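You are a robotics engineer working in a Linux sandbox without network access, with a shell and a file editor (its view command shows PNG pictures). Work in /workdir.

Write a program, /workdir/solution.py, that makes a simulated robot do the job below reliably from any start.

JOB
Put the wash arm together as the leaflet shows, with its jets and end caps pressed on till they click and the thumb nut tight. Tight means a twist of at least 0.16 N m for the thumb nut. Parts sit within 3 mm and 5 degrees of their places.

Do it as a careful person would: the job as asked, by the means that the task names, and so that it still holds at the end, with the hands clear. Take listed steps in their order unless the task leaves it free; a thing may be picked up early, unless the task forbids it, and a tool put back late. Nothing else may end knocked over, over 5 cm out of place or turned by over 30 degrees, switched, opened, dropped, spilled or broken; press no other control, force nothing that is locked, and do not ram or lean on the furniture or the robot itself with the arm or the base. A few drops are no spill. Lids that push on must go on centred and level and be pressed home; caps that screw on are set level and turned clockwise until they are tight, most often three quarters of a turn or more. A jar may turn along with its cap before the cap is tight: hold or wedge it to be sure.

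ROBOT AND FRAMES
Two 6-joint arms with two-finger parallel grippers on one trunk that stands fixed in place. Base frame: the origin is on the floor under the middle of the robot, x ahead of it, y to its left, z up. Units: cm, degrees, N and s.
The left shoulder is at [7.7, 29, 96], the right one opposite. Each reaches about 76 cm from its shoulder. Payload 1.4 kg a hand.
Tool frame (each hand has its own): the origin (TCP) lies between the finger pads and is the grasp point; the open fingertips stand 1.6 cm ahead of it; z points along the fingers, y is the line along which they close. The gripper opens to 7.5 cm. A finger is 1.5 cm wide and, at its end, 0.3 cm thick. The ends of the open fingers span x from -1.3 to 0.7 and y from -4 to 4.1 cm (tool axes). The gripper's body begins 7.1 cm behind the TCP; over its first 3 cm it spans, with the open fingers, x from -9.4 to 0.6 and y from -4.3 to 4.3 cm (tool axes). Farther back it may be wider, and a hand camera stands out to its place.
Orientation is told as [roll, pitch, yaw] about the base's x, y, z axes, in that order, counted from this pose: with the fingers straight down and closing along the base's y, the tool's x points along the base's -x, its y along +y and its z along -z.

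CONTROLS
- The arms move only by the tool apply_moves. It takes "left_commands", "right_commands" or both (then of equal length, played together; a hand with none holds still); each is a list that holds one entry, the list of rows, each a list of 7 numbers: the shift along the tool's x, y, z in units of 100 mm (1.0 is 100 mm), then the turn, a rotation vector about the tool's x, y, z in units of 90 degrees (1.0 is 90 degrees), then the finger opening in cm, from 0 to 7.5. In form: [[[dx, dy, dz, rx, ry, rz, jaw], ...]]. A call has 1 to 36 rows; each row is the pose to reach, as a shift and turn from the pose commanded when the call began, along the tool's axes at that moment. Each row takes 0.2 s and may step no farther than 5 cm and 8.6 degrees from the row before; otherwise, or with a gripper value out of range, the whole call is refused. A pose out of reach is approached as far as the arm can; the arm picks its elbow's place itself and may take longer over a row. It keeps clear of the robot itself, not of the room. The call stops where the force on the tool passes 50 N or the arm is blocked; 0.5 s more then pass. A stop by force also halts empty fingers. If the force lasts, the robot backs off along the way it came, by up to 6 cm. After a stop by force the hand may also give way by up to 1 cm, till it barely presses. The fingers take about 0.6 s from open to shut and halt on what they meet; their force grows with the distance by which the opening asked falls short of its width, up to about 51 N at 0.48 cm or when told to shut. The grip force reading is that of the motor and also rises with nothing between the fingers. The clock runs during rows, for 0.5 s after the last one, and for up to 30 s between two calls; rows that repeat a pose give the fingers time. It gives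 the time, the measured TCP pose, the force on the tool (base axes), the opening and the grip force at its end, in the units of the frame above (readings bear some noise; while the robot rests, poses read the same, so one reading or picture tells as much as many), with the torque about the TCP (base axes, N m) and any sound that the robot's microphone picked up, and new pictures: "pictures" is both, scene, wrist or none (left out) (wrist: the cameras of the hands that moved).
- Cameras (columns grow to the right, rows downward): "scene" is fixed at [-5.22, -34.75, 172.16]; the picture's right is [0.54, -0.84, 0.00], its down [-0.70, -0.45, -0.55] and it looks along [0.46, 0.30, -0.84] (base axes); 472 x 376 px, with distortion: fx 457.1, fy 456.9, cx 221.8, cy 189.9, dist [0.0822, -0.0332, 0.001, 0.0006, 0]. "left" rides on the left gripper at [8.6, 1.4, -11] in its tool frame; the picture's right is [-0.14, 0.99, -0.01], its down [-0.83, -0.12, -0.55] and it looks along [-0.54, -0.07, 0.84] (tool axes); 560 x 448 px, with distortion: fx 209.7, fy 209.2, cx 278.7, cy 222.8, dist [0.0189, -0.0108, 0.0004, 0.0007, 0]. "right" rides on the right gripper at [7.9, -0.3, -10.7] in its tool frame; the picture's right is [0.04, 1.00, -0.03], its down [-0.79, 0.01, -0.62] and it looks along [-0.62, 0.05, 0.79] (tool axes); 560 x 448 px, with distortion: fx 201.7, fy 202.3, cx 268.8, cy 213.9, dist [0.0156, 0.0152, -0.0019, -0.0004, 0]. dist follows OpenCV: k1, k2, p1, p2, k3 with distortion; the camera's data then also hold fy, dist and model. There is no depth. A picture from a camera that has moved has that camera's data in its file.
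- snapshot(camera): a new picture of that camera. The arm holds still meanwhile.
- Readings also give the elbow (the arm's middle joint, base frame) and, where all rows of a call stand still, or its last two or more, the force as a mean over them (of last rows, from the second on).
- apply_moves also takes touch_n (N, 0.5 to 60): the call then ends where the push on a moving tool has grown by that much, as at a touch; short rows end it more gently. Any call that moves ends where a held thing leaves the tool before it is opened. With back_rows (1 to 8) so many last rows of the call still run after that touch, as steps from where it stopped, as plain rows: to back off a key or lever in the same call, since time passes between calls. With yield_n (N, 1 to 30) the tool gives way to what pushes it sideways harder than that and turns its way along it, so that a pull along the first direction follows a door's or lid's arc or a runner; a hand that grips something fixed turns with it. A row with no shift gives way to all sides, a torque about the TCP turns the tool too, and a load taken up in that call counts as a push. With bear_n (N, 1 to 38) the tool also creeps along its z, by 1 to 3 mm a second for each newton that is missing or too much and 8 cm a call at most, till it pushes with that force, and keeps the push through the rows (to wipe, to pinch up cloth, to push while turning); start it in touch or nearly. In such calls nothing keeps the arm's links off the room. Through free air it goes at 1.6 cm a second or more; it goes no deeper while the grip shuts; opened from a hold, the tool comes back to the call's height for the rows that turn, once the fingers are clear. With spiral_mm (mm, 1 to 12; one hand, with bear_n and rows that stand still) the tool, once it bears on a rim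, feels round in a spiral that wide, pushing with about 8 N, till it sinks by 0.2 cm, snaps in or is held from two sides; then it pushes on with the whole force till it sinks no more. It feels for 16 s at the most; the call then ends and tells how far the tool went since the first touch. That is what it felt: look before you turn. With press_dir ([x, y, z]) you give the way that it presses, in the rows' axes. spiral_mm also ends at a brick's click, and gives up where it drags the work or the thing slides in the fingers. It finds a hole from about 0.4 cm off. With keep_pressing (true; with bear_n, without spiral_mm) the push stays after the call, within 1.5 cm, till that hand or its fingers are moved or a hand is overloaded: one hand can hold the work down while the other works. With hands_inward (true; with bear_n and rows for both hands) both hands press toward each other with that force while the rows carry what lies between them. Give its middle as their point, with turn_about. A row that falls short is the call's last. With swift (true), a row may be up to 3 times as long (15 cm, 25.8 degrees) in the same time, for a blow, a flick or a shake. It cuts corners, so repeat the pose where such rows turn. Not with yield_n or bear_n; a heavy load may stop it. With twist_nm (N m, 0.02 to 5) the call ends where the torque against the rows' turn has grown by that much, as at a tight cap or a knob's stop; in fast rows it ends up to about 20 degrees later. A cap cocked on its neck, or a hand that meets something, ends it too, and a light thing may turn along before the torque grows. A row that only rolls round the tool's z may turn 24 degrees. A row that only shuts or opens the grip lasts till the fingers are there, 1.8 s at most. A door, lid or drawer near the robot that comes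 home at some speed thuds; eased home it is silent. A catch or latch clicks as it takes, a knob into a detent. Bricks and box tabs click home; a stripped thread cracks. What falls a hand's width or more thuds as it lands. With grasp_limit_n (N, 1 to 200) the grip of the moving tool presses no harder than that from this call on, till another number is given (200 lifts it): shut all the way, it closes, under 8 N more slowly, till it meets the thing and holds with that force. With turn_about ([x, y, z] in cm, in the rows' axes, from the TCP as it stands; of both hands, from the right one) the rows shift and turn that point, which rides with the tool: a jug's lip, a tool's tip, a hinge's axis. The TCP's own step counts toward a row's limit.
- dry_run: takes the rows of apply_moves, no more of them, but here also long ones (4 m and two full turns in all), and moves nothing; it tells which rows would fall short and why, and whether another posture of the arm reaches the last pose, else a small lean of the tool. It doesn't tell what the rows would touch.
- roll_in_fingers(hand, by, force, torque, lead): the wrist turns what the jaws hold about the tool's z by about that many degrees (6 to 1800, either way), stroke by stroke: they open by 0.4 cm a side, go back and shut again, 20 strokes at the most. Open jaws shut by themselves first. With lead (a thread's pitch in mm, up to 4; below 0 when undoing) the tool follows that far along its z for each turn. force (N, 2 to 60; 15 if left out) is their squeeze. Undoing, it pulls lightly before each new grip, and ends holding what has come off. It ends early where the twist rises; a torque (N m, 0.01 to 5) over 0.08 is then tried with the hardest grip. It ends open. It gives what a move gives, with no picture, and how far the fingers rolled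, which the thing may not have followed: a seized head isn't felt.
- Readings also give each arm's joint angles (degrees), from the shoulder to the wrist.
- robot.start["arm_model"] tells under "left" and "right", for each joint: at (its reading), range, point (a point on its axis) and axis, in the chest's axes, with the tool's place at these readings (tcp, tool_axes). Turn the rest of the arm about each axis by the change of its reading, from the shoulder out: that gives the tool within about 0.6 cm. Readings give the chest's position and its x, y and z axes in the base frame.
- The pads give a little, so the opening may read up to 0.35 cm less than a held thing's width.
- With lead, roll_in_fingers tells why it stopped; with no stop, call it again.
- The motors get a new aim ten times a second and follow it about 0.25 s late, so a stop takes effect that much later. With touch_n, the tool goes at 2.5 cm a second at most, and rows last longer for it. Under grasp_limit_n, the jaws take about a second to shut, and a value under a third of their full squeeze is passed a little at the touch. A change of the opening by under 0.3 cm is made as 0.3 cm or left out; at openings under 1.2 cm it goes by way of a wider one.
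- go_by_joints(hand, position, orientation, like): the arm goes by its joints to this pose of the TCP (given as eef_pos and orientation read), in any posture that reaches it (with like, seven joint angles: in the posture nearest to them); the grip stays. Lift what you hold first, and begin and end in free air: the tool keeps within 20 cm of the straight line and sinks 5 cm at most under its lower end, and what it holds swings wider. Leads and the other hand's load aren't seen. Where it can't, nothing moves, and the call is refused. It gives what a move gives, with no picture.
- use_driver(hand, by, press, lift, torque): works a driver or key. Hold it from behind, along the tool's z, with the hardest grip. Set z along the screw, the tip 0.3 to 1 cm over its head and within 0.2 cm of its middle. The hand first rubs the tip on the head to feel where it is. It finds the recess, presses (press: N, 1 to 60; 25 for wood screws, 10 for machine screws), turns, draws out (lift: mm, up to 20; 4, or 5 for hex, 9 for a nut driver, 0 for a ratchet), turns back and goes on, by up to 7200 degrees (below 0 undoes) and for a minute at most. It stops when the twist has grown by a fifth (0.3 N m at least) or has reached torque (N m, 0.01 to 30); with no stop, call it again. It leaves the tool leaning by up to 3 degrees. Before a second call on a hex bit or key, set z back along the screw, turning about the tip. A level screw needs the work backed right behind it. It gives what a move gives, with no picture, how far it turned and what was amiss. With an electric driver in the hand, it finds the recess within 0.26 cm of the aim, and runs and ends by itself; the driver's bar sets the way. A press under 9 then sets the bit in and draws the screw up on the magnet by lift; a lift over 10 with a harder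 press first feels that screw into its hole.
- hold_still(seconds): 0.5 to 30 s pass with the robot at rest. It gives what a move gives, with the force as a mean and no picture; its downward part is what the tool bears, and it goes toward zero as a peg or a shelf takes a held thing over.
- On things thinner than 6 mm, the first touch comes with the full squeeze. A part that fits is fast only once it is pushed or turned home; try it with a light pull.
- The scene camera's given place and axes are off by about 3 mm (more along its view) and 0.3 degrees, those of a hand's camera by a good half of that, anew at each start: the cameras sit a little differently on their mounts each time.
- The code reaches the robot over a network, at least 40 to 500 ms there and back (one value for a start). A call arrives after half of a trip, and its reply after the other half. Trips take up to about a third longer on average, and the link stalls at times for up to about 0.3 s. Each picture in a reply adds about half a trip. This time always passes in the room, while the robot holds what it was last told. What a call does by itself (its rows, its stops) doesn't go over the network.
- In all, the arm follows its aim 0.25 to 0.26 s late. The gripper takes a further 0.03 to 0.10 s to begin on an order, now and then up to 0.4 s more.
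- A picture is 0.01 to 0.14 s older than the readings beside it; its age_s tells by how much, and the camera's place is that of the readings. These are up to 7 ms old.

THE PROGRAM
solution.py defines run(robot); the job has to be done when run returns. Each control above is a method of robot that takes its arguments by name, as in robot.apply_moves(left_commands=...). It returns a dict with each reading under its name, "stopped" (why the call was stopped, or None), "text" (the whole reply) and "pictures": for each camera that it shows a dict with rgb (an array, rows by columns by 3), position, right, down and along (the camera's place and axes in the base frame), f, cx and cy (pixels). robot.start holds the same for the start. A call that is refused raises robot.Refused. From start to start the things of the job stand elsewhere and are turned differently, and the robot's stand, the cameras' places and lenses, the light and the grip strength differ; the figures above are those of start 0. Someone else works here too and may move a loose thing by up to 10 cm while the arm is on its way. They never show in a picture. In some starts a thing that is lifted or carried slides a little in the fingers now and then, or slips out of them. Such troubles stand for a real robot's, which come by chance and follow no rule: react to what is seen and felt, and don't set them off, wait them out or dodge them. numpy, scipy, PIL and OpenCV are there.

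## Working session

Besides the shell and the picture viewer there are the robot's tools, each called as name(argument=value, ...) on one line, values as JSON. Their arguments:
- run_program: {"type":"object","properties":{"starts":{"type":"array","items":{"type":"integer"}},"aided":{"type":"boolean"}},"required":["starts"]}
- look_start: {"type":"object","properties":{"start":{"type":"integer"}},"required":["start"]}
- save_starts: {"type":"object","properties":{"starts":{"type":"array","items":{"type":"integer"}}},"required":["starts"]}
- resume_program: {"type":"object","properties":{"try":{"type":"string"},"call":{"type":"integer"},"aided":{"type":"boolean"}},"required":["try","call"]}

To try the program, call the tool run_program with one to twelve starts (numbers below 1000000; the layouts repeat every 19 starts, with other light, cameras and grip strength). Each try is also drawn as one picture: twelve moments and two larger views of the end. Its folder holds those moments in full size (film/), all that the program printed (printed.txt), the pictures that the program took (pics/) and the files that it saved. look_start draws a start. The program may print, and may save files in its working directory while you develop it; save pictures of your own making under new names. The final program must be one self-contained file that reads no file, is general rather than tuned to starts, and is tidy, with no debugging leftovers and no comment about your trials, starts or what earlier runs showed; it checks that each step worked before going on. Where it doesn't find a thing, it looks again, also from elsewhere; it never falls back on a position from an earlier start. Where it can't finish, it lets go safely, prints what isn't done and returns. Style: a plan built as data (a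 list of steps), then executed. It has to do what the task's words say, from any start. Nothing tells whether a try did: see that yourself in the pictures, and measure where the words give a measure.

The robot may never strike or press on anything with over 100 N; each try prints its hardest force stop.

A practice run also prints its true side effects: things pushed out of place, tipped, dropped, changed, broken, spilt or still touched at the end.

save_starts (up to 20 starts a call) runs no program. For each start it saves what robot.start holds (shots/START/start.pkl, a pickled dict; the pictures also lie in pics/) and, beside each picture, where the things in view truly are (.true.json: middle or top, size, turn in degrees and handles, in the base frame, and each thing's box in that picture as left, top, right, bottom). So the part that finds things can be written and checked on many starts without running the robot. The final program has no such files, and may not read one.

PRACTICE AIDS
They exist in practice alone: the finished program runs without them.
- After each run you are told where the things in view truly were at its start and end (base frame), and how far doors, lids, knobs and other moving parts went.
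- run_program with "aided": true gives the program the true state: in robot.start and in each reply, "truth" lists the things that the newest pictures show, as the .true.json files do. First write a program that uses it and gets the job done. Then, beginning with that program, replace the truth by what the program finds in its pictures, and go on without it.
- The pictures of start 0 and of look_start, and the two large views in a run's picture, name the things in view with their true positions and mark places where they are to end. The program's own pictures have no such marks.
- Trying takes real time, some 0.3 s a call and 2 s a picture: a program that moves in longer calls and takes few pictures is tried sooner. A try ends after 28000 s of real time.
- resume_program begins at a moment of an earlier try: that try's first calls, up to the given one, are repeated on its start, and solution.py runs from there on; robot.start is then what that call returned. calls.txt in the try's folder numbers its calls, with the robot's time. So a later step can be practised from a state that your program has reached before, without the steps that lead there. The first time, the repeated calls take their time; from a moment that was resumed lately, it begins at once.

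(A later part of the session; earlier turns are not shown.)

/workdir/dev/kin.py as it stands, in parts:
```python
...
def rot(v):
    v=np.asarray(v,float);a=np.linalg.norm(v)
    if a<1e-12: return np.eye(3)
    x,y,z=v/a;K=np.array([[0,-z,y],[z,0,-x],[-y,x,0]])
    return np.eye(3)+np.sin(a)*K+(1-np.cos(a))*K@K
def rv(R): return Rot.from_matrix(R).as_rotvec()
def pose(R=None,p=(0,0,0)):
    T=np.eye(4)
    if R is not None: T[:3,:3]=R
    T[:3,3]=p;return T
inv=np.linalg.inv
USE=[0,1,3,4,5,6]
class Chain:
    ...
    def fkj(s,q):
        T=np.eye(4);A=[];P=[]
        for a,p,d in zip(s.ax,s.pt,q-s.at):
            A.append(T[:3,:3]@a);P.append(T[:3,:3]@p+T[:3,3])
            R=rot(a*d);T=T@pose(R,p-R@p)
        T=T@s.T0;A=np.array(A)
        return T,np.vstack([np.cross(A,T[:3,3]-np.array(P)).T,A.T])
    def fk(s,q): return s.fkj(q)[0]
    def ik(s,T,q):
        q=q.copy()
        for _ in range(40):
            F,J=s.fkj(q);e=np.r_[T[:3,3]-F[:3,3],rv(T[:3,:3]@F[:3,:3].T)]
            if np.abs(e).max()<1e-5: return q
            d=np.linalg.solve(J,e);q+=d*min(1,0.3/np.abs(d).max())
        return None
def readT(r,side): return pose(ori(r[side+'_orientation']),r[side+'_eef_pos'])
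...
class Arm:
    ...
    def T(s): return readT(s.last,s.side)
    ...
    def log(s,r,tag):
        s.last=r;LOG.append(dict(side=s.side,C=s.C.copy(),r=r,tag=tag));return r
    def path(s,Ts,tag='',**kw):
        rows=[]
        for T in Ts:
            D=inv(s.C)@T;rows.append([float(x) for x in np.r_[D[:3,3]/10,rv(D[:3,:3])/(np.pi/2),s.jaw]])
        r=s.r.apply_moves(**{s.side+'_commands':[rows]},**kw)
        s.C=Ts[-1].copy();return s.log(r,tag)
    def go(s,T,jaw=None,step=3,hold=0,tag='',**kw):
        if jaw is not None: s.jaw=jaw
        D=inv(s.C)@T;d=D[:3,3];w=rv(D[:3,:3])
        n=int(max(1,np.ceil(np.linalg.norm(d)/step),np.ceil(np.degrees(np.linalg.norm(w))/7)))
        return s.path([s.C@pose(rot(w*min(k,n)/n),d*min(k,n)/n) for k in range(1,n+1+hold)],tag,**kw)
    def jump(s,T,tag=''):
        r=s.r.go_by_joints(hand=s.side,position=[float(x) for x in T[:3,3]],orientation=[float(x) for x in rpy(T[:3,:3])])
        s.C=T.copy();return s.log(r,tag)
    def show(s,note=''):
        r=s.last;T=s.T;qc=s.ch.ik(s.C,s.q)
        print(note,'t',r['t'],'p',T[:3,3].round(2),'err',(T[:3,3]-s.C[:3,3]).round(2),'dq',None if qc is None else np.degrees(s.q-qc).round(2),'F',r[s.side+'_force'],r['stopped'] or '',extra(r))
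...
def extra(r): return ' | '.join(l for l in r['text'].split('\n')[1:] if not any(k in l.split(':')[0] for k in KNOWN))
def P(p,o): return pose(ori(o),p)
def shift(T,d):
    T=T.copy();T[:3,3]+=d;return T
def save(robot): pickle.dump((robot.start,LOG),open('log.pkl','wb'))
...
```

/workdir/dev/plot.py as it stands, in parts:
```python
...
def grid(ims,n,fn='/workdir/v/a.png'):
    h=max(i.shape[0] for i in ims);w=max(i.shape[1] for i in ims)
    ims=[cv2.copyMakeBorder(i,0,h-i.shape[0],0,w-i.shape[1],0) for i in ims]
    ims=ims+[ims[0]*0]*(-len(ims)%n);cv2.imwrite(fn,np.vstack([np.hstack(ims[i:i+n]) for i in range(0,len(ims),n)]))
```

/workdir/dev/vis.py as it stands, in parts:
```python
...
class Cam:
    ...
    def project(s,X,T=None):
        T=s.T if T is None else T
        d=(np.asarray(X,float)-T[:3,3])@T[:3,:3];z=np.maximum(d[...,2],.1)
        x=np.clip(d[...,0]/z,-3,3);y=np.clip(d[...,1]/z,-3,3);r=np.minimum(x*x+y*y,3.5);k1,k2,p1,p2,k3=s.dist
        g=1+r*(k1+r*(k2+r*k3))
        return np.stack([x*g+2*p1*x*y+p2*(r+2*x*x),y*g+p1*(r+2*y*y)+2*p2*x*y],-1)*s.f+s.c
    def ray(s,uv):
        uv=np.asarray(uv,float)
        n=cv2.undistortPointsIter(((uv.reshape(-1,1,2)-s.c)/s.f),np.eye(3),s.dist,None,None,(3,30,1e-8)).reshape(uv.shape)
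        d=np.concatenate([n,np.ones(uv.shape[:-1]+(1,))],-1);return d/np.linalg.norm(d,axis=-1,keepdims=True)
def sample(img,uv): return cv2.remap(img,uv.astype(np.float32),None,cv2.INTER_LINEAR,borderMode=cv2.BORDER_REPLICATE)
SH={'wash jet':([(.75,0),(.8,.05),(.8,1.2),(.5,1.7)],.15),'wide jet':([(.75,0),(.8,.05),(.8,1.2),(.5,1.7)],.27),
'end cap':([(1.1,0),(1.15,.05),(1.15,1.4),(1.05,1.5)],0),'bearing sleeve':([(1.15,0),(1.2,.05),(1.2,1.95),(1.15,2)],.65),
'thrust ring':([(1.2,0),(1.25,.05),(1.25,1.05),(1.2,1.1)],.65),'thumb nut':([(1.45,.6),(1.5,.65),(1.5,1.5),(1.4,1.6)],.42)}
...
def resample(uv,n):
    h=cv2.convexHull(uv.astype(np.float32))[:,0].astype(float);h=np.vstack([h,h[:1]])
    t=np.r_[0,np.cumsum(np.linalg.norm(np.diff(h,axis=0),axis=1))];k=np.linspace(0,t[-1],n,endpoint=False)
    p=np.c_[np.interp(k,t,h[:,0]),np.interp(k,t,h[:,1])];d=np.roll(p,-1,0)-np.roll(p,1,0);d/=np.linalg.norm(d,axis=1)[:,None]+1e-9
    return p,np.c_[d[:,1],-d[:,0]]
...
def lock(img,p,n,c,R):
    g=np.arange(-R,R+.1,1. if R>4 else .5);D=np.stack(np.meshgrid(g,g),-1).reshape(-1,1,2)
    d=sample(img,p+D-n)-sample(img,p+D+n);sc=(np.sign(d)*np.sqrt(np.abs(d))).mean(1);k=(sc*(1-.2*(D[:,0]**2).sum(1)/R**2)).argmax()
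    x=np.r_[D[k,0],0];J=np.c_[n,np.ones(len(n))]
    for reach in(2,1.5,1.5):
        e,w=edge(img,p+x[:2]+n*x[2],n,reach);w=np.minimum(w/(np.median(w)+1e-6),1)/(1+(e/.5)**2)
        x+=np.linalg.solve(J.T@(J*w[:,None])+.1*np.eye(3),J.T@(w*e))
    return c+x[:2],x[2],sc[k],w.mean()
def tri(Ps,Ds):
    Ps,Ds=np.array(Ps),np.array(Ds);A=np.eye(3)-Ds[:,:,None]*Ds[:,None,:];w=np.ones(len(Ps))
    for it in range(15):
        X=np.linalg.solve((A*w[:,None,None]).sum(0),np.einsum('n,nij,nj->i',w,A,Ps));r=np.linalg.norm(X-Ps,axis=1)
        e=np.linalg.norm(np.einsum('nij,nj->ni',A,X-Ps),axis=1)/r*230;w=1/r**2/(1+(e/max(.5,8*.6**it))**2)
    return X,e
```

```bash
cd /workdir && cat > dev/a7.py <<'EOF'
import sys,glob;sys.path.insert(0,'/workdir/dev')
from vis import *
from scipy.optimize import least_squares
for f in('7','11','14'):
  for side in('left','right'):
    st,V=pickle.load(open(f'runs/005_start{f}/anch.pkl','rb'))
    c=Chain(st,side);S=[l for l in V if l['side']==side and 'back' not in l['tag']]
    def res(x):
        B=pose(None,c.pt[0])@pose(rot(x[3:6]),x[:3])@pose(None,-c.pt[0]);out=[]
        for l in S:
            F,J=c.fkj(l['q']+x[6:12]+np.eye(6)[0]*x[18]*l['d']);C=B@F@pose(rot(x[15:18]),x[12:15])@l['M'];T=l['cam'].T;t=J[3:,1];A=np.array([np.cross(t,[0,0,1]),t,[0,0,1]])
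            out.append(np.r_[A@(T[:3,3]-C[:3,3]),A@rv(T[:3,:3]@C[:3,:3].T)])
        return np.array(out)
    for l in S: l['d']=np.tanh(6*np.degrees(l['q']-c.ik(l['C'],l['q']))[0])
    w=1/np.r_[[.06]*3,[.002]*3];pr=np.r_[[2]*3,[.03]*3,[.08]*6,[.2]*3,[.003]*3,.005]
    x=least_squares(lambda z:np.r_[(res(z*pr)*w).ravel(),z],np.zeros(19),loss='soft_l1',max_nfev=40).x*pr
    R=res(x)*[1,1,1,57,57,57];print(f,side,'base',x[:3].round(2),np.degrees(x[3:6]).round(2),'off',np.degrees(x[6:12]).round(2),x[12:15].round(2),np.degrees(x[18]).round(2),'rms',R.std(0).round(2))
    if f=='7' and side=='left':
        for l,r in zip(S,R): print(l['n'],np.degrees(l['q']).round(),(c.fk(np.radians(l['r']['left_joint angles'])[USE])-readT(l['r'],side))[:3,3].round(2),r.round(2))
EOF
python3 dev/a7.py
```

```text
7 left base [ 0.29  0.04 -0.66] [-0.01 -0.81  9.45] off [ 8.88  4.65 -7.23  9.42 -1.02 -2.01] [ 0.12  0.17 -0.02] 0.22 rms [0.11 0.39 0.11 0.08 0.2  0.24]
155 [ 35.  53.  50.  64.  86. -16.] [-0.01  0.05 -0.03] [ 0.02  0.2  -0.09  0.12 -0.18 -0.03]
76 [29. 52. 58. 52. 99. 25.] [0.01 0.   0.02] [ 0.1   0.32  0.   -0.03 -0.    0.15]
162 [ 23.  54.  59.  51.  83. -26.] [0.02 0.03 0.04] [ 0.03  0.04  0.03  0.04 -0.03  0.11]
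239 [ 18.  53.  56.  52.  78. -30.] [-0.02  0.01 -0.01] [ 0.03 -0.17 -0.16 -0.04  0.14  0.08]
126 [ 34.  59.  43.  61.  83. -19.] [ 0.01 -0.02  0.05] [-0.01 -0.08  0.01 -0.1   0.1  -0.05]
65 [22. 41. 77. 43. 92.  5.] [-0.04  0.05 -0.01] [ 0.13  0.58 -0.17  0.04 -0.28  0.46]
150 [42. 51. 54. 57. 93. 12.] [ 0.05  0.04 -0.06] [ 0.05  0.78 -0.04  0.02 -0.27 -0.04]
107 [43. 62. 35. 68. 88. -9.] [-0.04  0.01 -0.05] [-0.06 -0.08 -0.01  0.08 -0.07 -0.14]
100 [ 18.  48.  72.  39.  76. -34.] [0.06 0.02 0.07] [ 0.07  0.19  0.    0.01 -0.09  0.25]
172 [36. 53. 51. 56. 94. 12.] [ 0.01 -0.    0.05] [ 0.01  0.45 -0.07  0.04 -0.29 -0.07]
65 [ 24.  55.  53.  62.  83. -40.] [ 0.    0.06 -0.05] [-0.02 -0.05 -0.07  0.11 -0.13  0.04]
117 [ 26.  60.  51.  50. 100.  28.] [-0.01 -0.02  0.03] [-0.03 -0.01  0.24 -0.14  0.11 -0.21]
80 [35. 66. 26. 68. 99. 23.] [-0.03 -0.03  0.03] [-0.12 -0.63  0.27 -0.18  0.36 -0.3 ]
157 [ 24.  37.  91.  28.  81. -20.] [0.04 0.01 0.  ] [-0.07  0.62 -0.15  0.04 -0.3   0.4 ]
160 [ 34.  63.  34.  67.  83. -24.] [-0.02  0.01 -0.03] [-0.1  -0.36  0.04 -0.    0.23 -0.09]
112 [47. 61. 39. 60. 88. -4.] [0.01 0.02 0.01] [-0.03  0.13 -0.01 -0.09 -0.06 -0.15]
191 [ 32.  54.  53.  56.  80. -28.] [ 0.02  0.04 -0.01] [ 0.    0.18 -0.1   0.08  0.11  0.09]
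89 [20. 59. 51. 56. 96. 26.] [0.04 0.02 0.04] [-0.04 -0.25  0.17  0.03  0.1  -0.17]
162 [ 33.  58.  42.  70.  85. -30.] [0.03 0.02 0.02] [ 0.02 -0.1   0.03  0.1   0.16 -0.01]
173 [ 28.  54.  50.  62.  84. -20.] [0.02 0.02 0.02] [ 0.02  0.01 -0.12  0.04  0.08  0.  ]
142 [ 20.  65.  38.  66.  84. -26.] [ 0.01  0.04 -0.  ] [-0.03 -0.53  0.   -0.1   0.28 -0.28]
71 [26. 48. 67. 43. 88. -3.] [-0.   -0.    0.01] [ 0.07  0.45 -0.05 -0.   -0.2   0.16]
96 [30. 49. 60. 54. 99. 31.] [-0.01  0.03 -0.05] [ 0.11  0.51  0.02  0.03 -0.21  0.04]
165 [36. 67. 29. 61. 87. -7.] [0.03 0.04 0.01] [-0.07 -0.66  0.1  -0.14  0.44 -0.29]
80 [  4.  28. 118.  15.  90.  -0.] [ 0.03 -0.01  0.04] [-0.47 -0.16  0.07 -0.02 -0.04  0.58]
84 [ 8. 40. 96. 24. 90.  0.] [ 0.02 -0.   -0.  ] [-0.   -0.01  0.12  0.04 -0.16  0.53]
68 [ 5. 66. 45. 49. 90. -0.] [-0.02  0.07 -0.01] [-0.12 -0.77  0.12 -0.03  0.23 -0.27]
7 right base [ 1.21 -0.21 -0.34] [-0.22 -1.49  0.1 ] off [-0.25  1.79 -0.41  2.9  -0.9   0.63] [ 0.17  0.05 -0.19] 0.19 rms [0.09 0.09 0.07 0.07 0.13 0.11]
11 left base [-0.94  0.18 -0.17] [ 0.13 -0.51 -0.09] off [-0.26  0.47 -0.33 -1.89 -0.59  1.69] [ 0.14 -0.   -0.24] 0.18 rms [0.04 0.04 0.07 0.05 0.12 0.09]
11 right base [-1.6  -0.3   0.91] [ 0.36 -0.52 -0.11] off [ 0.85  0.21  2.05 -7.04  0.86  0.18] [ 0.14  0.26 -0.01] 0.17 rms [0.19 0.08 0.13 0.1  0.2  0.25]
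14 left base [0.77 0.14 0.23] [ 0.16 -0.99 -0.07] off [0.41 1.27 0.25 1.17 1.01 1.77] [0.05 0.12 0.07] 0.18 rms [0.03 0.05 0.07 0.07 0.09 0.08]
14 right base [ 0.08  0.04 -0.02] [ 0.29 -0.56  0.17] off [ 0.55  0.77  0.01 -0.32  2.18  1.25] [-0.17 -0.19 -0.09] 0.17 rms [0.03 0.05 0.05 0.05 0.08 0.1 ]
```

```bash
cd /workdir && cat > dev/a7.py <<'EOF'
import sys,glob,copy;sys.path.insert(0,'/workdir/dev')
from vis import *
from scipy.optimize import least_squares
for f,side in(('7','left'),('11','right'),('7','right')):
    st,V=pickle.load(open(f'runs/005_start{f}/anch.pkl','rb'))
    c0=Chain(st,side);S=[l for l in V if l['side']==side and 'back' not in l['tag']];qm=np.mean([l['q'] for l in S],0)
    def res(x):
        B=pose(None,c0.pt[0])@pose(rot(x[3:6]),x[:3])@pose(None,-c0.pt[0]);out=[]
        c=copy.copy(c0);c.ax=c0.ax+x[19:37].reshape(6,3);c.ax/=np.linalg.norm(c.ax,axis=1)[:,None]
        for l in S:
            d=l['q']-qm
            F,J=c.fkj(l['q']+x[6:12]+x[37:43]*d+x[43:49]*d*d+np.eye(6)[0]*x[18]*l['d']);C=B@F@pose(rot(x[15:18]),x[12:15])@l['M'];T=l['cam'].T;t=J[3:,1];A=np.array([np.cross(t,[0,0,1]),t,[0,0,1]])
            out.append(np.r_[A@(T[:3,3]-C[:3,3]),A@rv(T[:3,:3]@C[:3,:3].T)])
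        return np.array(out)
    for l in S: l['d']=np.tanh(6*np.degrees(l['q']-c0.ik(l['C'],l['q']))[0])
    for name,(a,g,h) in dict(axes=(.02,0,0),gain=(0,.03,.03),all=(.02,.03,.03)).items():
        w=1/np.r_[[.06]*3,[.002]*3];pr=np.r_[[2]*3,[.03,.03,.002],[.08]*6,[.2]*3,[.003]*3,.005,[a]*18,[g]*6,[h]*6]
        x=least_squares(lambda z:np.r_[(res(z*pr)*w).ravel(),z],np.zeros(49),max_nfev=20).x*pr
        R=res(x)*[1,1,1,57,57,57];print(f,side,name,'base',x[:3].round(2),np.degrees(x[3:6]).round(2),'off',np.degrees(x[6:12]).round(2),'rms',R.std(0).round(2))
        if name=='all': print('    ',x[19:37],'\n    ',x[37:])
EOF
python3 dev/a7.py
```

```text
7 left axes base [ 0.54 -0.45 -0.77] [-4.92 -2.33  0.  ] off [-2.86  9.2  -7.48 10.22  0.49 -1.63] rms [0.14 0.16 0.1  0.12 0.23 0.17]
7 left gain base [0.53 0.46 0.62] [-0.85 -0.47 -0.  ] off [ 0.05  5.05 -4.79  7.02 -0.   -1.49] rms [0.11 0.34 0.11 0.06 0.13 0.24]
7 left all base [ 0.56 -0.44 -0.71] [-4.56 -1.27  0.  ] off [-2.68  7.47 -6.35  9.51  0.86 -1.47] rms [0.08 0.16 0.1  0.1  0.14 0.16]
     [-0.016  0.072  0.006  0.009 -0.012 -0.05  -0.017  0.015 -0.004 -0.021  0.018  0.022  0.006  0.008  0.019 -0.01   0.005 -0.   ] 
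     [-0.001 -0.025 -0.034 -0.009  0.009 -0.007 -0.008 -0.082  0.03  -0.002 -0.033  0.002]
11 right axes base [-1.35 -0.6   1.56] [0.58 0.45 0.  ] off [ 1.41 -0.52  2.9  -7.66 -0.07  1.16] rms [0.16 0.08 0.12 0.08 0.21 0.17]
11 right gain base [-1.19 -0.2   0.5 ] [ 0.07 -0.54  0.  ] off [ 0.95 -1.54  3.31 -6.62  0.61  0.38] rms [0.15 0.08 0.07 0.09 0.11 0.25]
11 right all base [-1.36 -0.35  0.82] [1.83 2.18 0.  ] off [ 0.98 -4.55  3.6  -7.04 -0.66  0.56] rms [0.14 0.07 0.07 0.08 0.1  0.16]
     [-0.047  0.029 -0.003 -0.002  0.002  0.001  0.008 -0.007  0.002  0.011 -0.009  0.013  0.005  0.005 -0.016 -0.004 -0.001  0.   ] 
     [-0.009  0.024  0.001 -0.006 -0.007 -0.003 -0.018  0.067 -0.012  0.011 -0.012 -0.003]
7 right axes base [ 1.17 -0.18 -0.49] [ 0.64 -2.54 -0.  ] off [-0.31  3.44 -0.94  3.64 -1.02  0.63] rms [0.07 0.07 0.06 0.06 0.12 0.11]
7 right gain base [ 1.32 -0.21 -0.4 ] [-0.01 -1.4   0.  ] off [ 0.01  1.53 -0.21  3.16 -0.53  0.75] rms [0.07 0.08 0.06 0.06 0.06 0.08]
7 right all base [ 1.3  -0.21 -0.43] [ 0.77 -2.09 -0.  ] off [-0.26  2.81 -0.53  3.39 -0.66  0.87] rms [0.06 0.07 0.06 0.06 0.06 0.09]
     [ 0.013  0.015 -0.     0.004  0.002  0.015  0.007  0.004  0.006  0.008  0.005 -0.     0.007 -0.011 -0.002  0.01   0.004  0.   ] 
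     [ 0.005 -0.    -0.004 -0.001  0.002 -0.001 -0.005 -0.013  0.009 -0.013  0.009 -0.002]
```

```bash
cd /workdir
cat > dev/a8.py <<'EOF'
import sys,glob;sys.path.insert(0,'/workdir/dev')
from vis import *
from plot import *
ims=[]
for f in('14','11','7'):
    st,V=pickle.load(open(f'runs/005_start{f}/anch.pkl','rb'));V=[l for l in V if l['tag']=='view']
    W=[t for t in st['truth'] if t['name']=='wash arm'][0];s=W['size'][0]/35
    zt=np.mean([t['centre'][2]-.4-s*SH[t['name']][0][-1][1]/2 for t in st['truth'] if t['name'] in SH])
    B=pose(rot([0,0,np.radians(W['yaw'])]),W['centre'][:2]+[zt]);w=lambda p:(np.asarray(p)*s)@B[:3,:3].T+B[:3,3]
    for l in V: l['g']=-cv2.GaussianBlur(l['cam'].rgb.astype(np.float32).mean(2),(0,0),.5)
    out=[];gs=[]
    for x in (-15.7,-12.6,-10,-7.4,-4.8,4.8,7.4,10,12.6,15.7):
        G=np.stack(np.meshgrid(x+np.arange(-.5,.5,.05),np.arange(-.9,.9,.05),np.arange(1.5,3.5,.05)),-1).reshape(-1,40,3)
        sc=sum(sample(cv2.GaussianBlur(l['g'],(0,0),1.5),l['cam'].project(w(G))) for l in V);p=G.reshape(-1,3)[sc.argmax()]
        r=.4 if abs(x)>14 else .22
        for it in range(2):
            Ps=[];Ds=[];gr=[]
            for l in V:
                cam=l['cam'];uv=cam.project(w(p));d=np.linalg.norm(w(p)-cam.T[:3,3])
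                if not(20<uv[0]<540 and 20<uv[1]<430) or d>28: continue
                u,g,sc,q=lock(l['g'],*resample(cam.project(w(p+CIRC*r)),16),uv,2)
                if sc>4: Ps.append(cam.T[:3,3]);Ds.append(cam.T[:3,:3]@cam.ray(u));gr.append(g*d/230)
            X,e=tri(Ps,Ds);p=(inv(B)@np.r_[X,1])[:3]/s
        out.append(np.r_[p,np.median(e),r+np.median(gr)])
    print(f,s,zt);print(np.array(out).T.round(2))
    if f=='14':
        for z in (1.8,2.0):
            G=np.stack(np.meshgrid(np.arange(-18.5,18.5,.025),np.arange(-3.5,3.5,.025),[z]),-1)[:,:,0]
            ims.append(np.median([sample(l['cam'].rgb,l['cam'].project(w(G))) for l in V],0).astype(np.uint8)[...,::-1])
grid(ims,1)
EOF
python3 dev/a8.py
```

```text
14 0.9885714285714287 73.35167032967033
[[-15.56 -12.55  -9.95  -7.34  -4.75   4.86   7.46  10.06  12.67  15.68]
 [ -0.14  -0.11  -0.09  -0.06  -0.04   0.06   0.09   0.12   0.14   0.18]
 [  2.61   2.63   2.61   2.6    2.59   2.55   2.54   2.52   2.51   2.47]
 [  0.16   0.2    0.21   0.18   0.16   0.17   0.16   0.16   0.21   0.2 ]
 [  0.41   0.21   0.21   0.21   0.21   0.2    0.21   0.2    0.21   0.39]]
11 0.9714285714285714 74.86571428571429
[[-15.56 -12.57  -9.97  -7.38  -4.79   4.79   7.38   9.98  12.57  15.56]
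 [  0.08   0.06   0.04   0.02  -0.    -0.07  -0.09  -0.1   -0.12  -0.13]
 [  2.52   2.54   2.55   2.56   2.57   2.56   2.57   2.56   2.56   2.54]
 [  0.19   0.21   0.19   0.16   0.22   0.18   0.2    0.2    0.21   0.13]
 [  0.42   0.23   0.23   0.22   0.22   0.21   0.21   0.21   0.21   0.41]]
7 0.9885714285714287 73.35936263736264
[[-15.62 -12.61 -10.01  -7.42  -4.82   4.77   7.31   9.94  12.58  15.59]
 [  0.14   0.12   0.1    0.07   0.05   0.01   0.1    0.09  -0.04  -0.06]
 [  2.59   2.6    2.63   2.66   2.67   2.61   1.69   1.63   2.58   2.54]
 [  0.17   0.33   0.42   0.34   0.33   0.2    0.47   0.6    0.19   0.14]
 [  0.41   0.21   0.21   0.21   0.21   0.2    0.28   0.27   0.2    0.4 ]]
```

View /workdir/v/a.png

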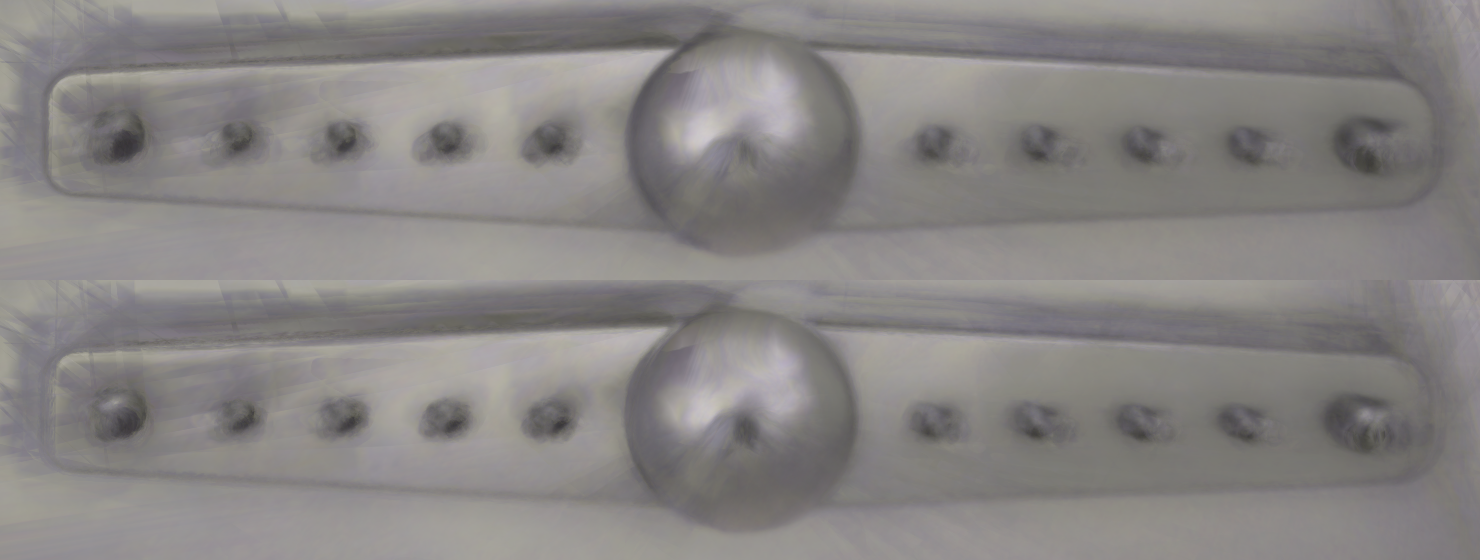

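```bash
cd /workdir
cat > dev/a9.py <<'EOF'
import sys,glob;sys.path.insert(0,'/workdir/dev')
from vis import *
from plot import *
def board(cam,o,ex,ez,xr,zr,res,step=.5,gain=1):
    xs=np.arange(*xr,res);zs=np.arange(zr[1],zr[0],-res);G=o+xs[None,:,None]*ex+zs[:,None,None]*ez
    im=cv2.remap(cam.rgb,cam.project(G).astype(np.float32),None,cv2.INTER_CUBIC)[...,::-1];im=np.ascontiguousarray((255*(im/255)**gain).astype(np.uint8))
    for x in np.arange(np.ceil(xr[0]),xr[1],step):
        for z in np.arange(np.ceil(zr[0]),zr[1],step):
            p=(int((x-xr[0])/res),int((zr[1]-z)/res));cv2.circle(im,p,1,(0,0,255) if x==0 or z==0 else(0,255,0),-1)
            if x==np.ceil(xr[0]) and z%1==0: cv2.putText(im,f'{z:.0f}',p,0,.4,(0,0,255))
    return im
ims=[]
st,V=pickle.load(open(f'runs/005_start14/anch.pkl','rb'))
W=[t for t in st['truth'] if t['name']=='wash arm'][0];s=W['size'][0]/35;o=np.r_[W['centre'][:2],73.35]+[.02,-.05,0]
C=[l['cam'] for l in V if l['side']=='left' and l['tag']=='view' and (np.abs(l['cam'].project(o+[0,0,5])-[280,170])<[200,110]).all()]
C.sort(key=lambda c:np.linalg.norm(c.T[:3,3]-o))
for c in C[:3]:
    d=o-c.T[:3,3];ex=np.cross(d,[0,0,1]);ex/=np.linalg.norm(ex)
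    ims.append(board(c,o,ex*s,np.array([0,0,s]),(-2,2.1),(1,9.6),.0143))
for f,side in(('14','left'),('7','right')):
    st,V=pickle.load(open(f'runs/005_start{f}/anch.pkl','rb'))
    l=[l for l in V if l['side']==side and l['r'][side+'_width']>7][0];c=l['cam'];c.T=l['M']
    sg=-np.sign(c.T[1,3])
    ims.append(board(c,np.array([0,3.75*sg,0]),np.array([1.,0,0]),np.array([0,0,-1.]),(-4,2),(-3,5.6),.0143,gain=.5))
cv2.imwrite('v/a.png',np.hstack([i[:600] for i in ims]))
EOF
python3 dev/a9.py
```

```text
(no output)
```

View /workdir/v/a.png

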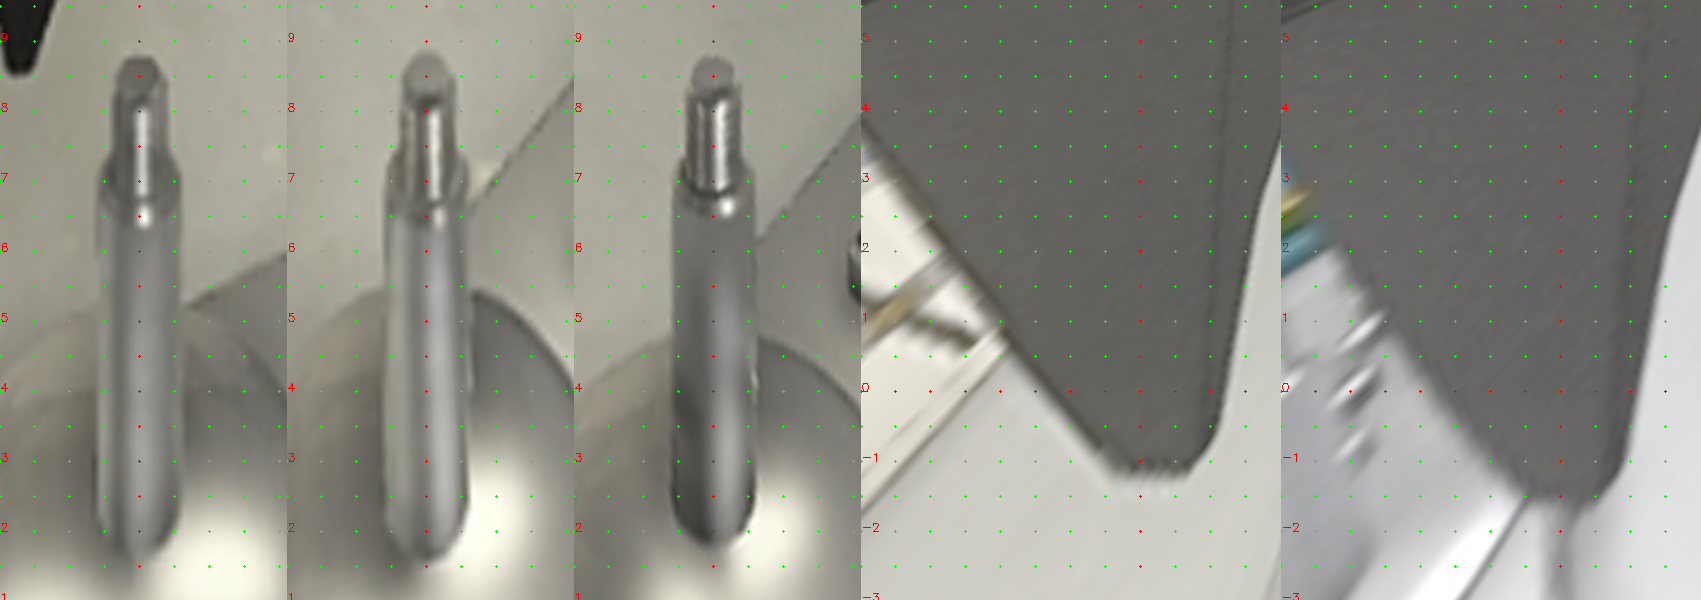

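```bash
cd /workdir
cat > solution.py <<'EOF'
import sys;sys.path.insert(0,'/workdir/dev')
from kin import *
def run(robot):
    A=Arm(robot,'right')
    zt=73.35
    T0=P([44,-8,zt+1.7+1],[0,-15,30])
    down=[float(x) for x in T0[:3,:3].T@[0,0,-1]]
    A.jump(shift(T0,[0,0,5]));A.go(T0,jaw=0,hold=3);A.show('above')
    for d in (1,2,3,4,5,6,7):
        A.go(shift(T0,[0,0,-d]),hold=2);A.show(f'plain {d}')
    A.go(T0,hold=2);A.show('back')
    A.go(shift(T0,[0,0,-4]),step=.3,touch_n=3);A.show('touch')
    A.go(A.C,hold=2);A.show('hold')
    A.go(shift(A.C,[0,0,4]),hold=2);A.show('up4')
    A.jump(T0);A.show('jump')
    for F in (5,15,30):
        A.go(T0,hold=14,bear_n=F,press_dir=down);A.show(f'bear {F}')
        A.go(A.C,hold=2);A.show('hold')
        A.go(shift(A.C,[0,0,4]),hold=2);A.show('up4')
        A.jump(T0)
    A.go(T0,hold=30,bear_n=30,press_dir=down,keep_pressing=True);A.show(f'keep {F}')
    A.log(robot.hold_still(seconds=1),'');A.show('still')
    A.go(shift(A.C,[0,0,4]),hold=2);A.show('up4')
    save(robot)
EOF
```

```text
(no output)
```

run_program(starts=[14], aided=true)

```text
start 14: the program ran to its end; ended at 53 s after 29 calls; force stops 0; side effects: none; picture: runs/006_start14/film.png
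truly, at the start (base frame, cm): wash arm middle [50.5, -0.6, 77.6], turned -78.0 degrees; bearing sleeve middle [51.0, 26.9, 74.7], turned 68.0 degrees; rinse arm middle [48.0, 35.3, 74.6], turned 118.0 degrees; thrust ring middle [58.9, -29.3, 74.3], turned -21.0 degrees; wash jet middle [42.4, -29.6, 74.6], turned 10.0 degrees; wash jet middle [40.0, -35.0, 74.6], turned -50.0 degrees; wash jet middle [41.4, -22.2, 74.6], turned 14.0 degrees; wash jet middle [53.6, -26.4, 74.6], turned 6.0 degrees; wash jet middle [52.0, -29.5, 74.6], turned -105.0 degrees; wash jet middle [56.3, -35.7, 74.6], turned 110.0 degrees; wide jet middle [46.7, -30.3, 74.6], turned 105.0 degrees; wide jet middle [50.5, -33.5, 74.6], turned 142.0 degrees; end cap middle [46.5, -24.6, 74.5], turned -47.0 degrees; end cap middle [43.0, 25.9, 74.5], turned -112.0 degrees; thumb nut middle [56.7, 34.0, 74.5], turned -127.0 degrees; rinse arm tray middle [49.0, 32.6, 73.9], turned -70.0 degrees
truly, at the end (base frame, cm): wash arm middle [50.5, -0.6, 77.6], turned -78.0 degrees; bearing sleeve middle [51.0, 26.9, 74.7], turned 68.0 degrees; rinse arm middle [48.0, 35.3, 74.6], turned 118.0 degrees; thrust ring middle [58.9, -29.3, 74.3], turned -21.0 degrees; wash jet middle [42.4, -29.6, 74.6], turned 10.0 degrees; wash jet middle [53.6, -26.4, 74.6], turned 6.0 degrees; wash jet middle [52.0, -29.5, 74.6], turned -105.0 degrees; wash jet middle [56.3, -35.7, 74.6], turned 110.0 degrees; wide jet middle [46.7, -30.3, 74.6], turned 105.0 degrees; wide jet middle [50.5, -33.5, 74.6], turned 142.0 degrees; end cap middle [46.5, -24.6, 74.5], turned -47.0 degrees; end cap middle [43.0, 25.9, 74.5], turned -112.0 degrees; thumb nut middle [56.7, 34.0, 74.5], turned -127.0 degrees; jet tray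 middle [50.7, -29.2, 73.9], turned -96.0 degrees; rinse arm tray middle [49.0, 32.6, 73.9], turned -70.0 degrees; wash arm leaflet middle [79.0, 5.1, 86.0], turned -90.0 degrees
q [ 0.06 -7.3  -1.45  8.85 -0.21  0.35] F [-8.5, -3.2, 28.7]  
back t 14.2 p [43.84 -7.94 75.21] err [-0.16  0.06 -0.84] dq [ 0.05  1.63 -0.92  0.32 -0.22  0.35] F [1.9, 1.5, -1.3]  
touch t 16.1 p [43.87 -7.87 75.  ] err [-0.13  0.13  2.95] dq [ 0.13 -3.57 -1.35  5.6  -0.21  0.33] F [0.1, 0.9, 2.2] stopped in row 6 (right hand): the force on the tool changed by as much as was asked; the commanded pose now lies on the row's line, as far along as the tool got stopped in row 6 (right hand): the force on the tool changed by as much as was asked; the commanded pose now lies on the row's line, as far along as the tool got
hold t 17.4 p [43.88 -7.9  74.99] err [-0.12  0.1   2.94] dq [ 0.09 -3.59 -1.3   5.57 -0.2   0.36] F [0.7, 0.5, 1.6]  
up4 t 19.0 p [43.27 -8.27 78.09] err [-0.73 -0.27  2.04] dq [ 0.05 -2.6  -0.73  4.94 -0.22  0.35] F [0.5, -1.2, -1.3]  
jump t 20.0 p [44.34 -7.63 76.92] err [0.34 0.37 0.87] dq [ 0.09 -0.86 -0.66  0.61 -0.2   0.36] F [0.5, 0.6, 0.4]  
bear 5 t 23.7 p [44.25 -7.7  74.91] err [ 0.25  0.3  -1.14] dq [ 0.06  1.5   0.34 -2.67 -0.21  0.35] F [-3.2, -1.7, 6.2]  
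hold t 25.1 p [44.25 -7.7  74.91] err [ 0.25  0.3  -1.14] dq [ 0.06  1.5   0.34 -2.67 -0.21  0.35] F [-1.6, -1.5, 5.9]  
up4 t 26.6 p [43.37 -8.22 76.29] err [-0.63 -0.22 -3.76] dq [ 0.05  3.98  2.52 -5.21 -0.22  0.34] F [0.9, 0.3, -0.8]  
bear 15 t 31.3 p [44.18 -7.72 74.81] err [ 0.18  0.28 -1.24] dq [ 0.09  1.63  0.34 -2.59 -0.2   0.36] F [-5.4, -2.7, 16.3]  
hold t 32.7 p [44.17 -7.7  74.81] err [ 0.17  0.3  -1.24] dq [ 0.14  1.63  0.34 -2.59 -0.16  0.34] F [-5.6, -3.4, 16.9]  
up4 t 34.2 p [44.2  -7.73 75.02] err [ 0.2   0.27 -5.03] dq [ 0.09  5.86  2.53 -9.06 -0.2   0.31] F [2.0, 1.2, 0.3]  
bear 30 t 38.9 p [44.34 -7.63 74.66] err [ 0.34  0.37 -1.39] dq [ 0.12  2.49 -0.94 -1.76 -0.1   0.38] F [-8.6, -4.9, 27.0]  
hold t 40.2 p [44.34 -7.63 74.66] err [ 0.34  0.37 -1.39] dq [ 0.12  2.49 -0.94 -1.76 -0.1   0.38] F [-9.0, -4.6, 27.9]  
up4 t 41.8 p [44.35 -7.67 74.93] err [ 0.35  0.33 -5.12] dq [ 0.06  6.41  1.73 -8.63 -0.11  0.35] F [-0.2, 1.9, 9.6]  
keep 30 t 49.7 p [44.19 -7.71 74.63] err [ 0.19  0.29 -1.42] dq [ 0.13  2.73 -1.43 -0.78 -0.11  0.33] F [-8.9, -4.2, 30.7]  right_still pressing with: 30
still t 51.5 p [44.19 -7.71 74.63] err [ 0.19  0.29 -1.42] dq [ 0.13  2.73 -1.43 -0.78 -0.11  0.33] F [-8.6, -4.6, 31.0]  right_still pressing with: 30
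up4 t 53.0 p [44.23 -7.72 74.88] err [ 0.23  0.28 -5.17] dq [ 0.08  6.75  1.12 -7.62 -0.12  0.36] F [-1.3, 0.0, 13.4]
```

```bash
cd /workdir; head -19 runs/006*/printed.txt
```

```text
above t 3.1 p [44.2  -7.69 76.65] err [0.2  0.31 0.6 ] dq [ 0.11 -0.49 -0.67  0.69 -0.2   0.37] F [-0.6, -0.2, 0.8]  
plain 1 t 4.4 p [44.26 -7.61 75.74] err [0.26 0.39 0.69] dq [ 0.15 -0.55 -0.79  0.73 -0.21  0.34] F [0.3, -0.1, 1.4]  
plain 2 t 5.8 p [44.22 -7.69 74.96] err [0.22 0.31 0.91] dq [ 0.1  -0.95 -0.65  1.08 -0.2   0.37] F [0.0, -0.1, 7.1]  
plain 3 t 7.1 p [44.2  -7.68 74.91] err [0.2  0.32 1.86] dq [ 0.13 -2.22 -0.8   2.52 -0.21  0.33] F [-3.6, -1.0, 8.6]  
plain 4 t 8.5 p [44.2  -7.67 74.83] err [0.2  0.33 2.78] dq [ 0.13 -3.54 -0.89  3.94 -0.21  0.33] F [-4.0, -1.2, 11.6]  
plain 5 t 9.8 p [44.21 -7.69 74.8 ] err [0.21 0.31 3.75] dq [ 0.1  -4.85 -0.98  5.42 -0.2   0.37] F [-5.6, -3.6, 16.9]  
plain 6 t 11.2 p [44.23 -7.71 74.73] err [0.23 0.29 4.68] dq [ 0.08 -5.9  -1.6   7.58 -0.2   0.35] F [-6.8, -2.6, 22.5]  
plain 7 t 12.5 p [44.22 -7.71 74.66] err [0.22 0.29 5.61] dq [ 0.06 -7.3  -1.45  8.85 -0.21  0.35] F [-8.5, -3.2, 28.7]  
back t 14.2 p [43.84 -7.94 75.21] err [-0.16  0.06 -0.84] dq [ 0.05  1.63 -0.92  0.32 -0.22  0.35] F [1.9, 1.5, -1.3]  
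touch t 16.1 p [43.87 -7.87 75.  ] err [-0.13  0.13  2.95] dq [ 0.13 -3.57 -1.35  5.6  -0.21  0.33] F [0.1, 0.9, 2.2] stopped in row 6 (right hand): the force on the tool changed by as much as was asked; the commanded pose now lies on the row's line, as far along as the tool got stopped in row 6 (right hand): the force on the tool changed by as much as was asked; the commanded pose now lies on the row's line, as far along as the tool got
hold t 17.4 p [43.88 -7.9  74.99] err [-0.12  0.1   2.94] dq [ 0.09 -3.59 -1.3   5.57 -0.2   0.36] F [0.7, 0.5, 1.6]  
up4 t 19.0 p [43.27 -8.27 78.09] err [-0.73 -0.27  2.04] dq [ 0.05 -2.6  -0.73  4.94 -0.22  0.35] F [0.5, -1.2, -1.3]  
jump t 20.0 p [44.34 -7.63 76.92] err [0.34 0.37 0.87] dq [ 0.09 -0.86 -0.66  0.61 -0.2   0.36] F [0.5, 0.6, 0.4]  
bear 5 t 23.7 p [44.25 -7.7  74.91] err [ 0.25  0.3  -1.14] dq [ 0.06  1.5   0.34 -2.67 -0.21  0.35] F [-3.2, -1.7, 6.2]  
hold t 25.1 p [44.25 -7.7  74.91] err [ 0.25  0.3  -1.14] dq [ 0.06  1.5   0.34 -2.67 -0.21  0.35] F [-1.6, -1.5, 5.9]  
up4 t 26.6 p [43.37 -8.22 76.29] err [-0.63 -0.22 -3.76] dq [ 0.05  3.98  2.52 -5.21 -0.22  0.34] F [0.9, 0.3, -0.8]  
bear 15 t 31.3 p [44.18 -7.72 74.81] err [ 0.18  0.28 -1.24] dq [ 0.09  1.63  0.34 -2.59 -0.2   0.36] F [-5.4, -2.7, 16.3]  
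hold t 32.7 p [44.17 -7.7  74.81] err [ 0.17  0.3  -1.24] dq [ 0.14  1.63  0.34 -2.59 -0.16  0.34] F [-5.6, -3.4, 16.9]  
up4 t 34.2 p [44.2  -7.73 75.02] err [ 0.2   0.27 -5.03] dq [ 0.09  5.86  2.53 -9.06 -0.2   0.31] F [2.0, 1.2, 0.3]  
```

```bash
cd /workdir
cat >> dev/kin.py <<'EOF'
KP=np.array([80,80,80,10,10,10.]);DB=np.radians([.4,1.1,-.8,.7,.7,.7])
def settle(A,T,amp=2,N=12,**kw):
    q=A.ch.ik(T,A.q)
    return A.path([A.ch.fk(q+DB*amp*(1-i/N)*(-1)**(i+1)) for i in range(N+1)],**kw)
def pushq(A,T,F,M=(0,0,0)):
    q=A.ch.ik(T,A.q);J=A.ch.fkj(q)[1]
    return A.ch.fk(q+(J[:3].T@np.array(F,float)/100+J[3:].T@np.array(M,float))/KP)
def thing(r,name,near=None):
    c=[t for t in r['truth'] if t['name']==name]
    return min(c,key=lambda t:0 if near is None else np.linalg.norm(np.array(t['centre'])-near)) if c else None
EOF
cat > solution.py <<'EOF'
import sys;sys.path.insert(0,'/workdir/dev')
from kin import *
def run(robot):
    A=Arm(robot,'right');s=34.6/35;zt=73.35
    dq=np.radians([1.23,0.75,0.02,-0.8,2.11,1.16])
    def aim(p,lean=15,az=None):
        az=np.degrees(np.arctan2(p[1]+30,p[0]-6)) if az is None else az
        T=P(p,[0,-lean,az])@pose(None,[0,0,-1.2])
        F=A.ch.fk(A.ch.ik(T,A.q)-dq);F[:3,3]=T[:3,3]-[.26,0,0];return F
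    a=np.radians(-77.4);c=np.array([50.52,-.65,zt]);u=np.array([np.cos(a),np.sin(a),0])
    jets=[t for t in robot.start['truth'] if t['name']=='wash jet']
    for t,x,off in zip(jets,(4.8,7.4,10,12.6,-4.8),([0,0],[.1,0],[0,.2],[-.15,0],[.3,0])):
        p=np.array(t['centre']);T=aim(p)
        A.go(shift(T,[0,0,9]),jaw=3);A.go(shift(T,[0,0,3]),pictures='wrist');p=np.array(thing(A.last,'wash jet',p)['centre']);T=aim(p)
        settle(A,shift(T,[0,0,3]));A.go(shift(T,[0,0,-.55]),step=.5);A.show('down')
        r=A.go(A.C,jaw=0,hold=2,pictures='wrist');print(r['right_width'],r['right_gripper_force'],p,thing(r,'wash jet',p))
        A.go(shift(T,[0,0,10]))
        g=c+u*x*s+[0,0,(2.55+.85)*s+.8]+np.r_[off,0];T=aim(g,az=25)
        A.go(shift(T,[0,0,7]));A.go(shift(T,[0,0,1.5]))
        for k in range(3):
            r=settle(A,T,amp=1.3,pictures='wrist');j=thing(r,'wash jet',g);e=g-j['centre'];print('  e',e,j['tilt'])
            if k<2: T=shift(T,e)
        T1=shift(T,[0,0,-1.2]);A.go(T1,step=.25)
        for F in (0,4,8,14,20,26,32):
            r=A.go(pushq(A,T1,[0,0,-F]),step=.5,hold=1,pictures='wrist' if F in(0,32) else 'none');j=thing(r,'wash jet',g)
            print('  F',F,A.T[:3,3].round(2),r['right_force'],j and ((np.array(j['centre'])-c-u*x*s).round(2),j['tilt']),extra(r))
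        A.go(shift(T1,[0,0,-.3]),step=1);A.go(A.C,jaw=2.4,hold=1);r=A.go(shift(T,[0,0,7]),step=1,pictures='wrist');j=thing(r,'wash jet',g)
        print(' end',(np.array(j['centre'])-c-u*x*s).round(2),j['tilt'],thing(r,'wash arm')['centre'])
    save(robot)
EOF
```

```text
(no output)
```

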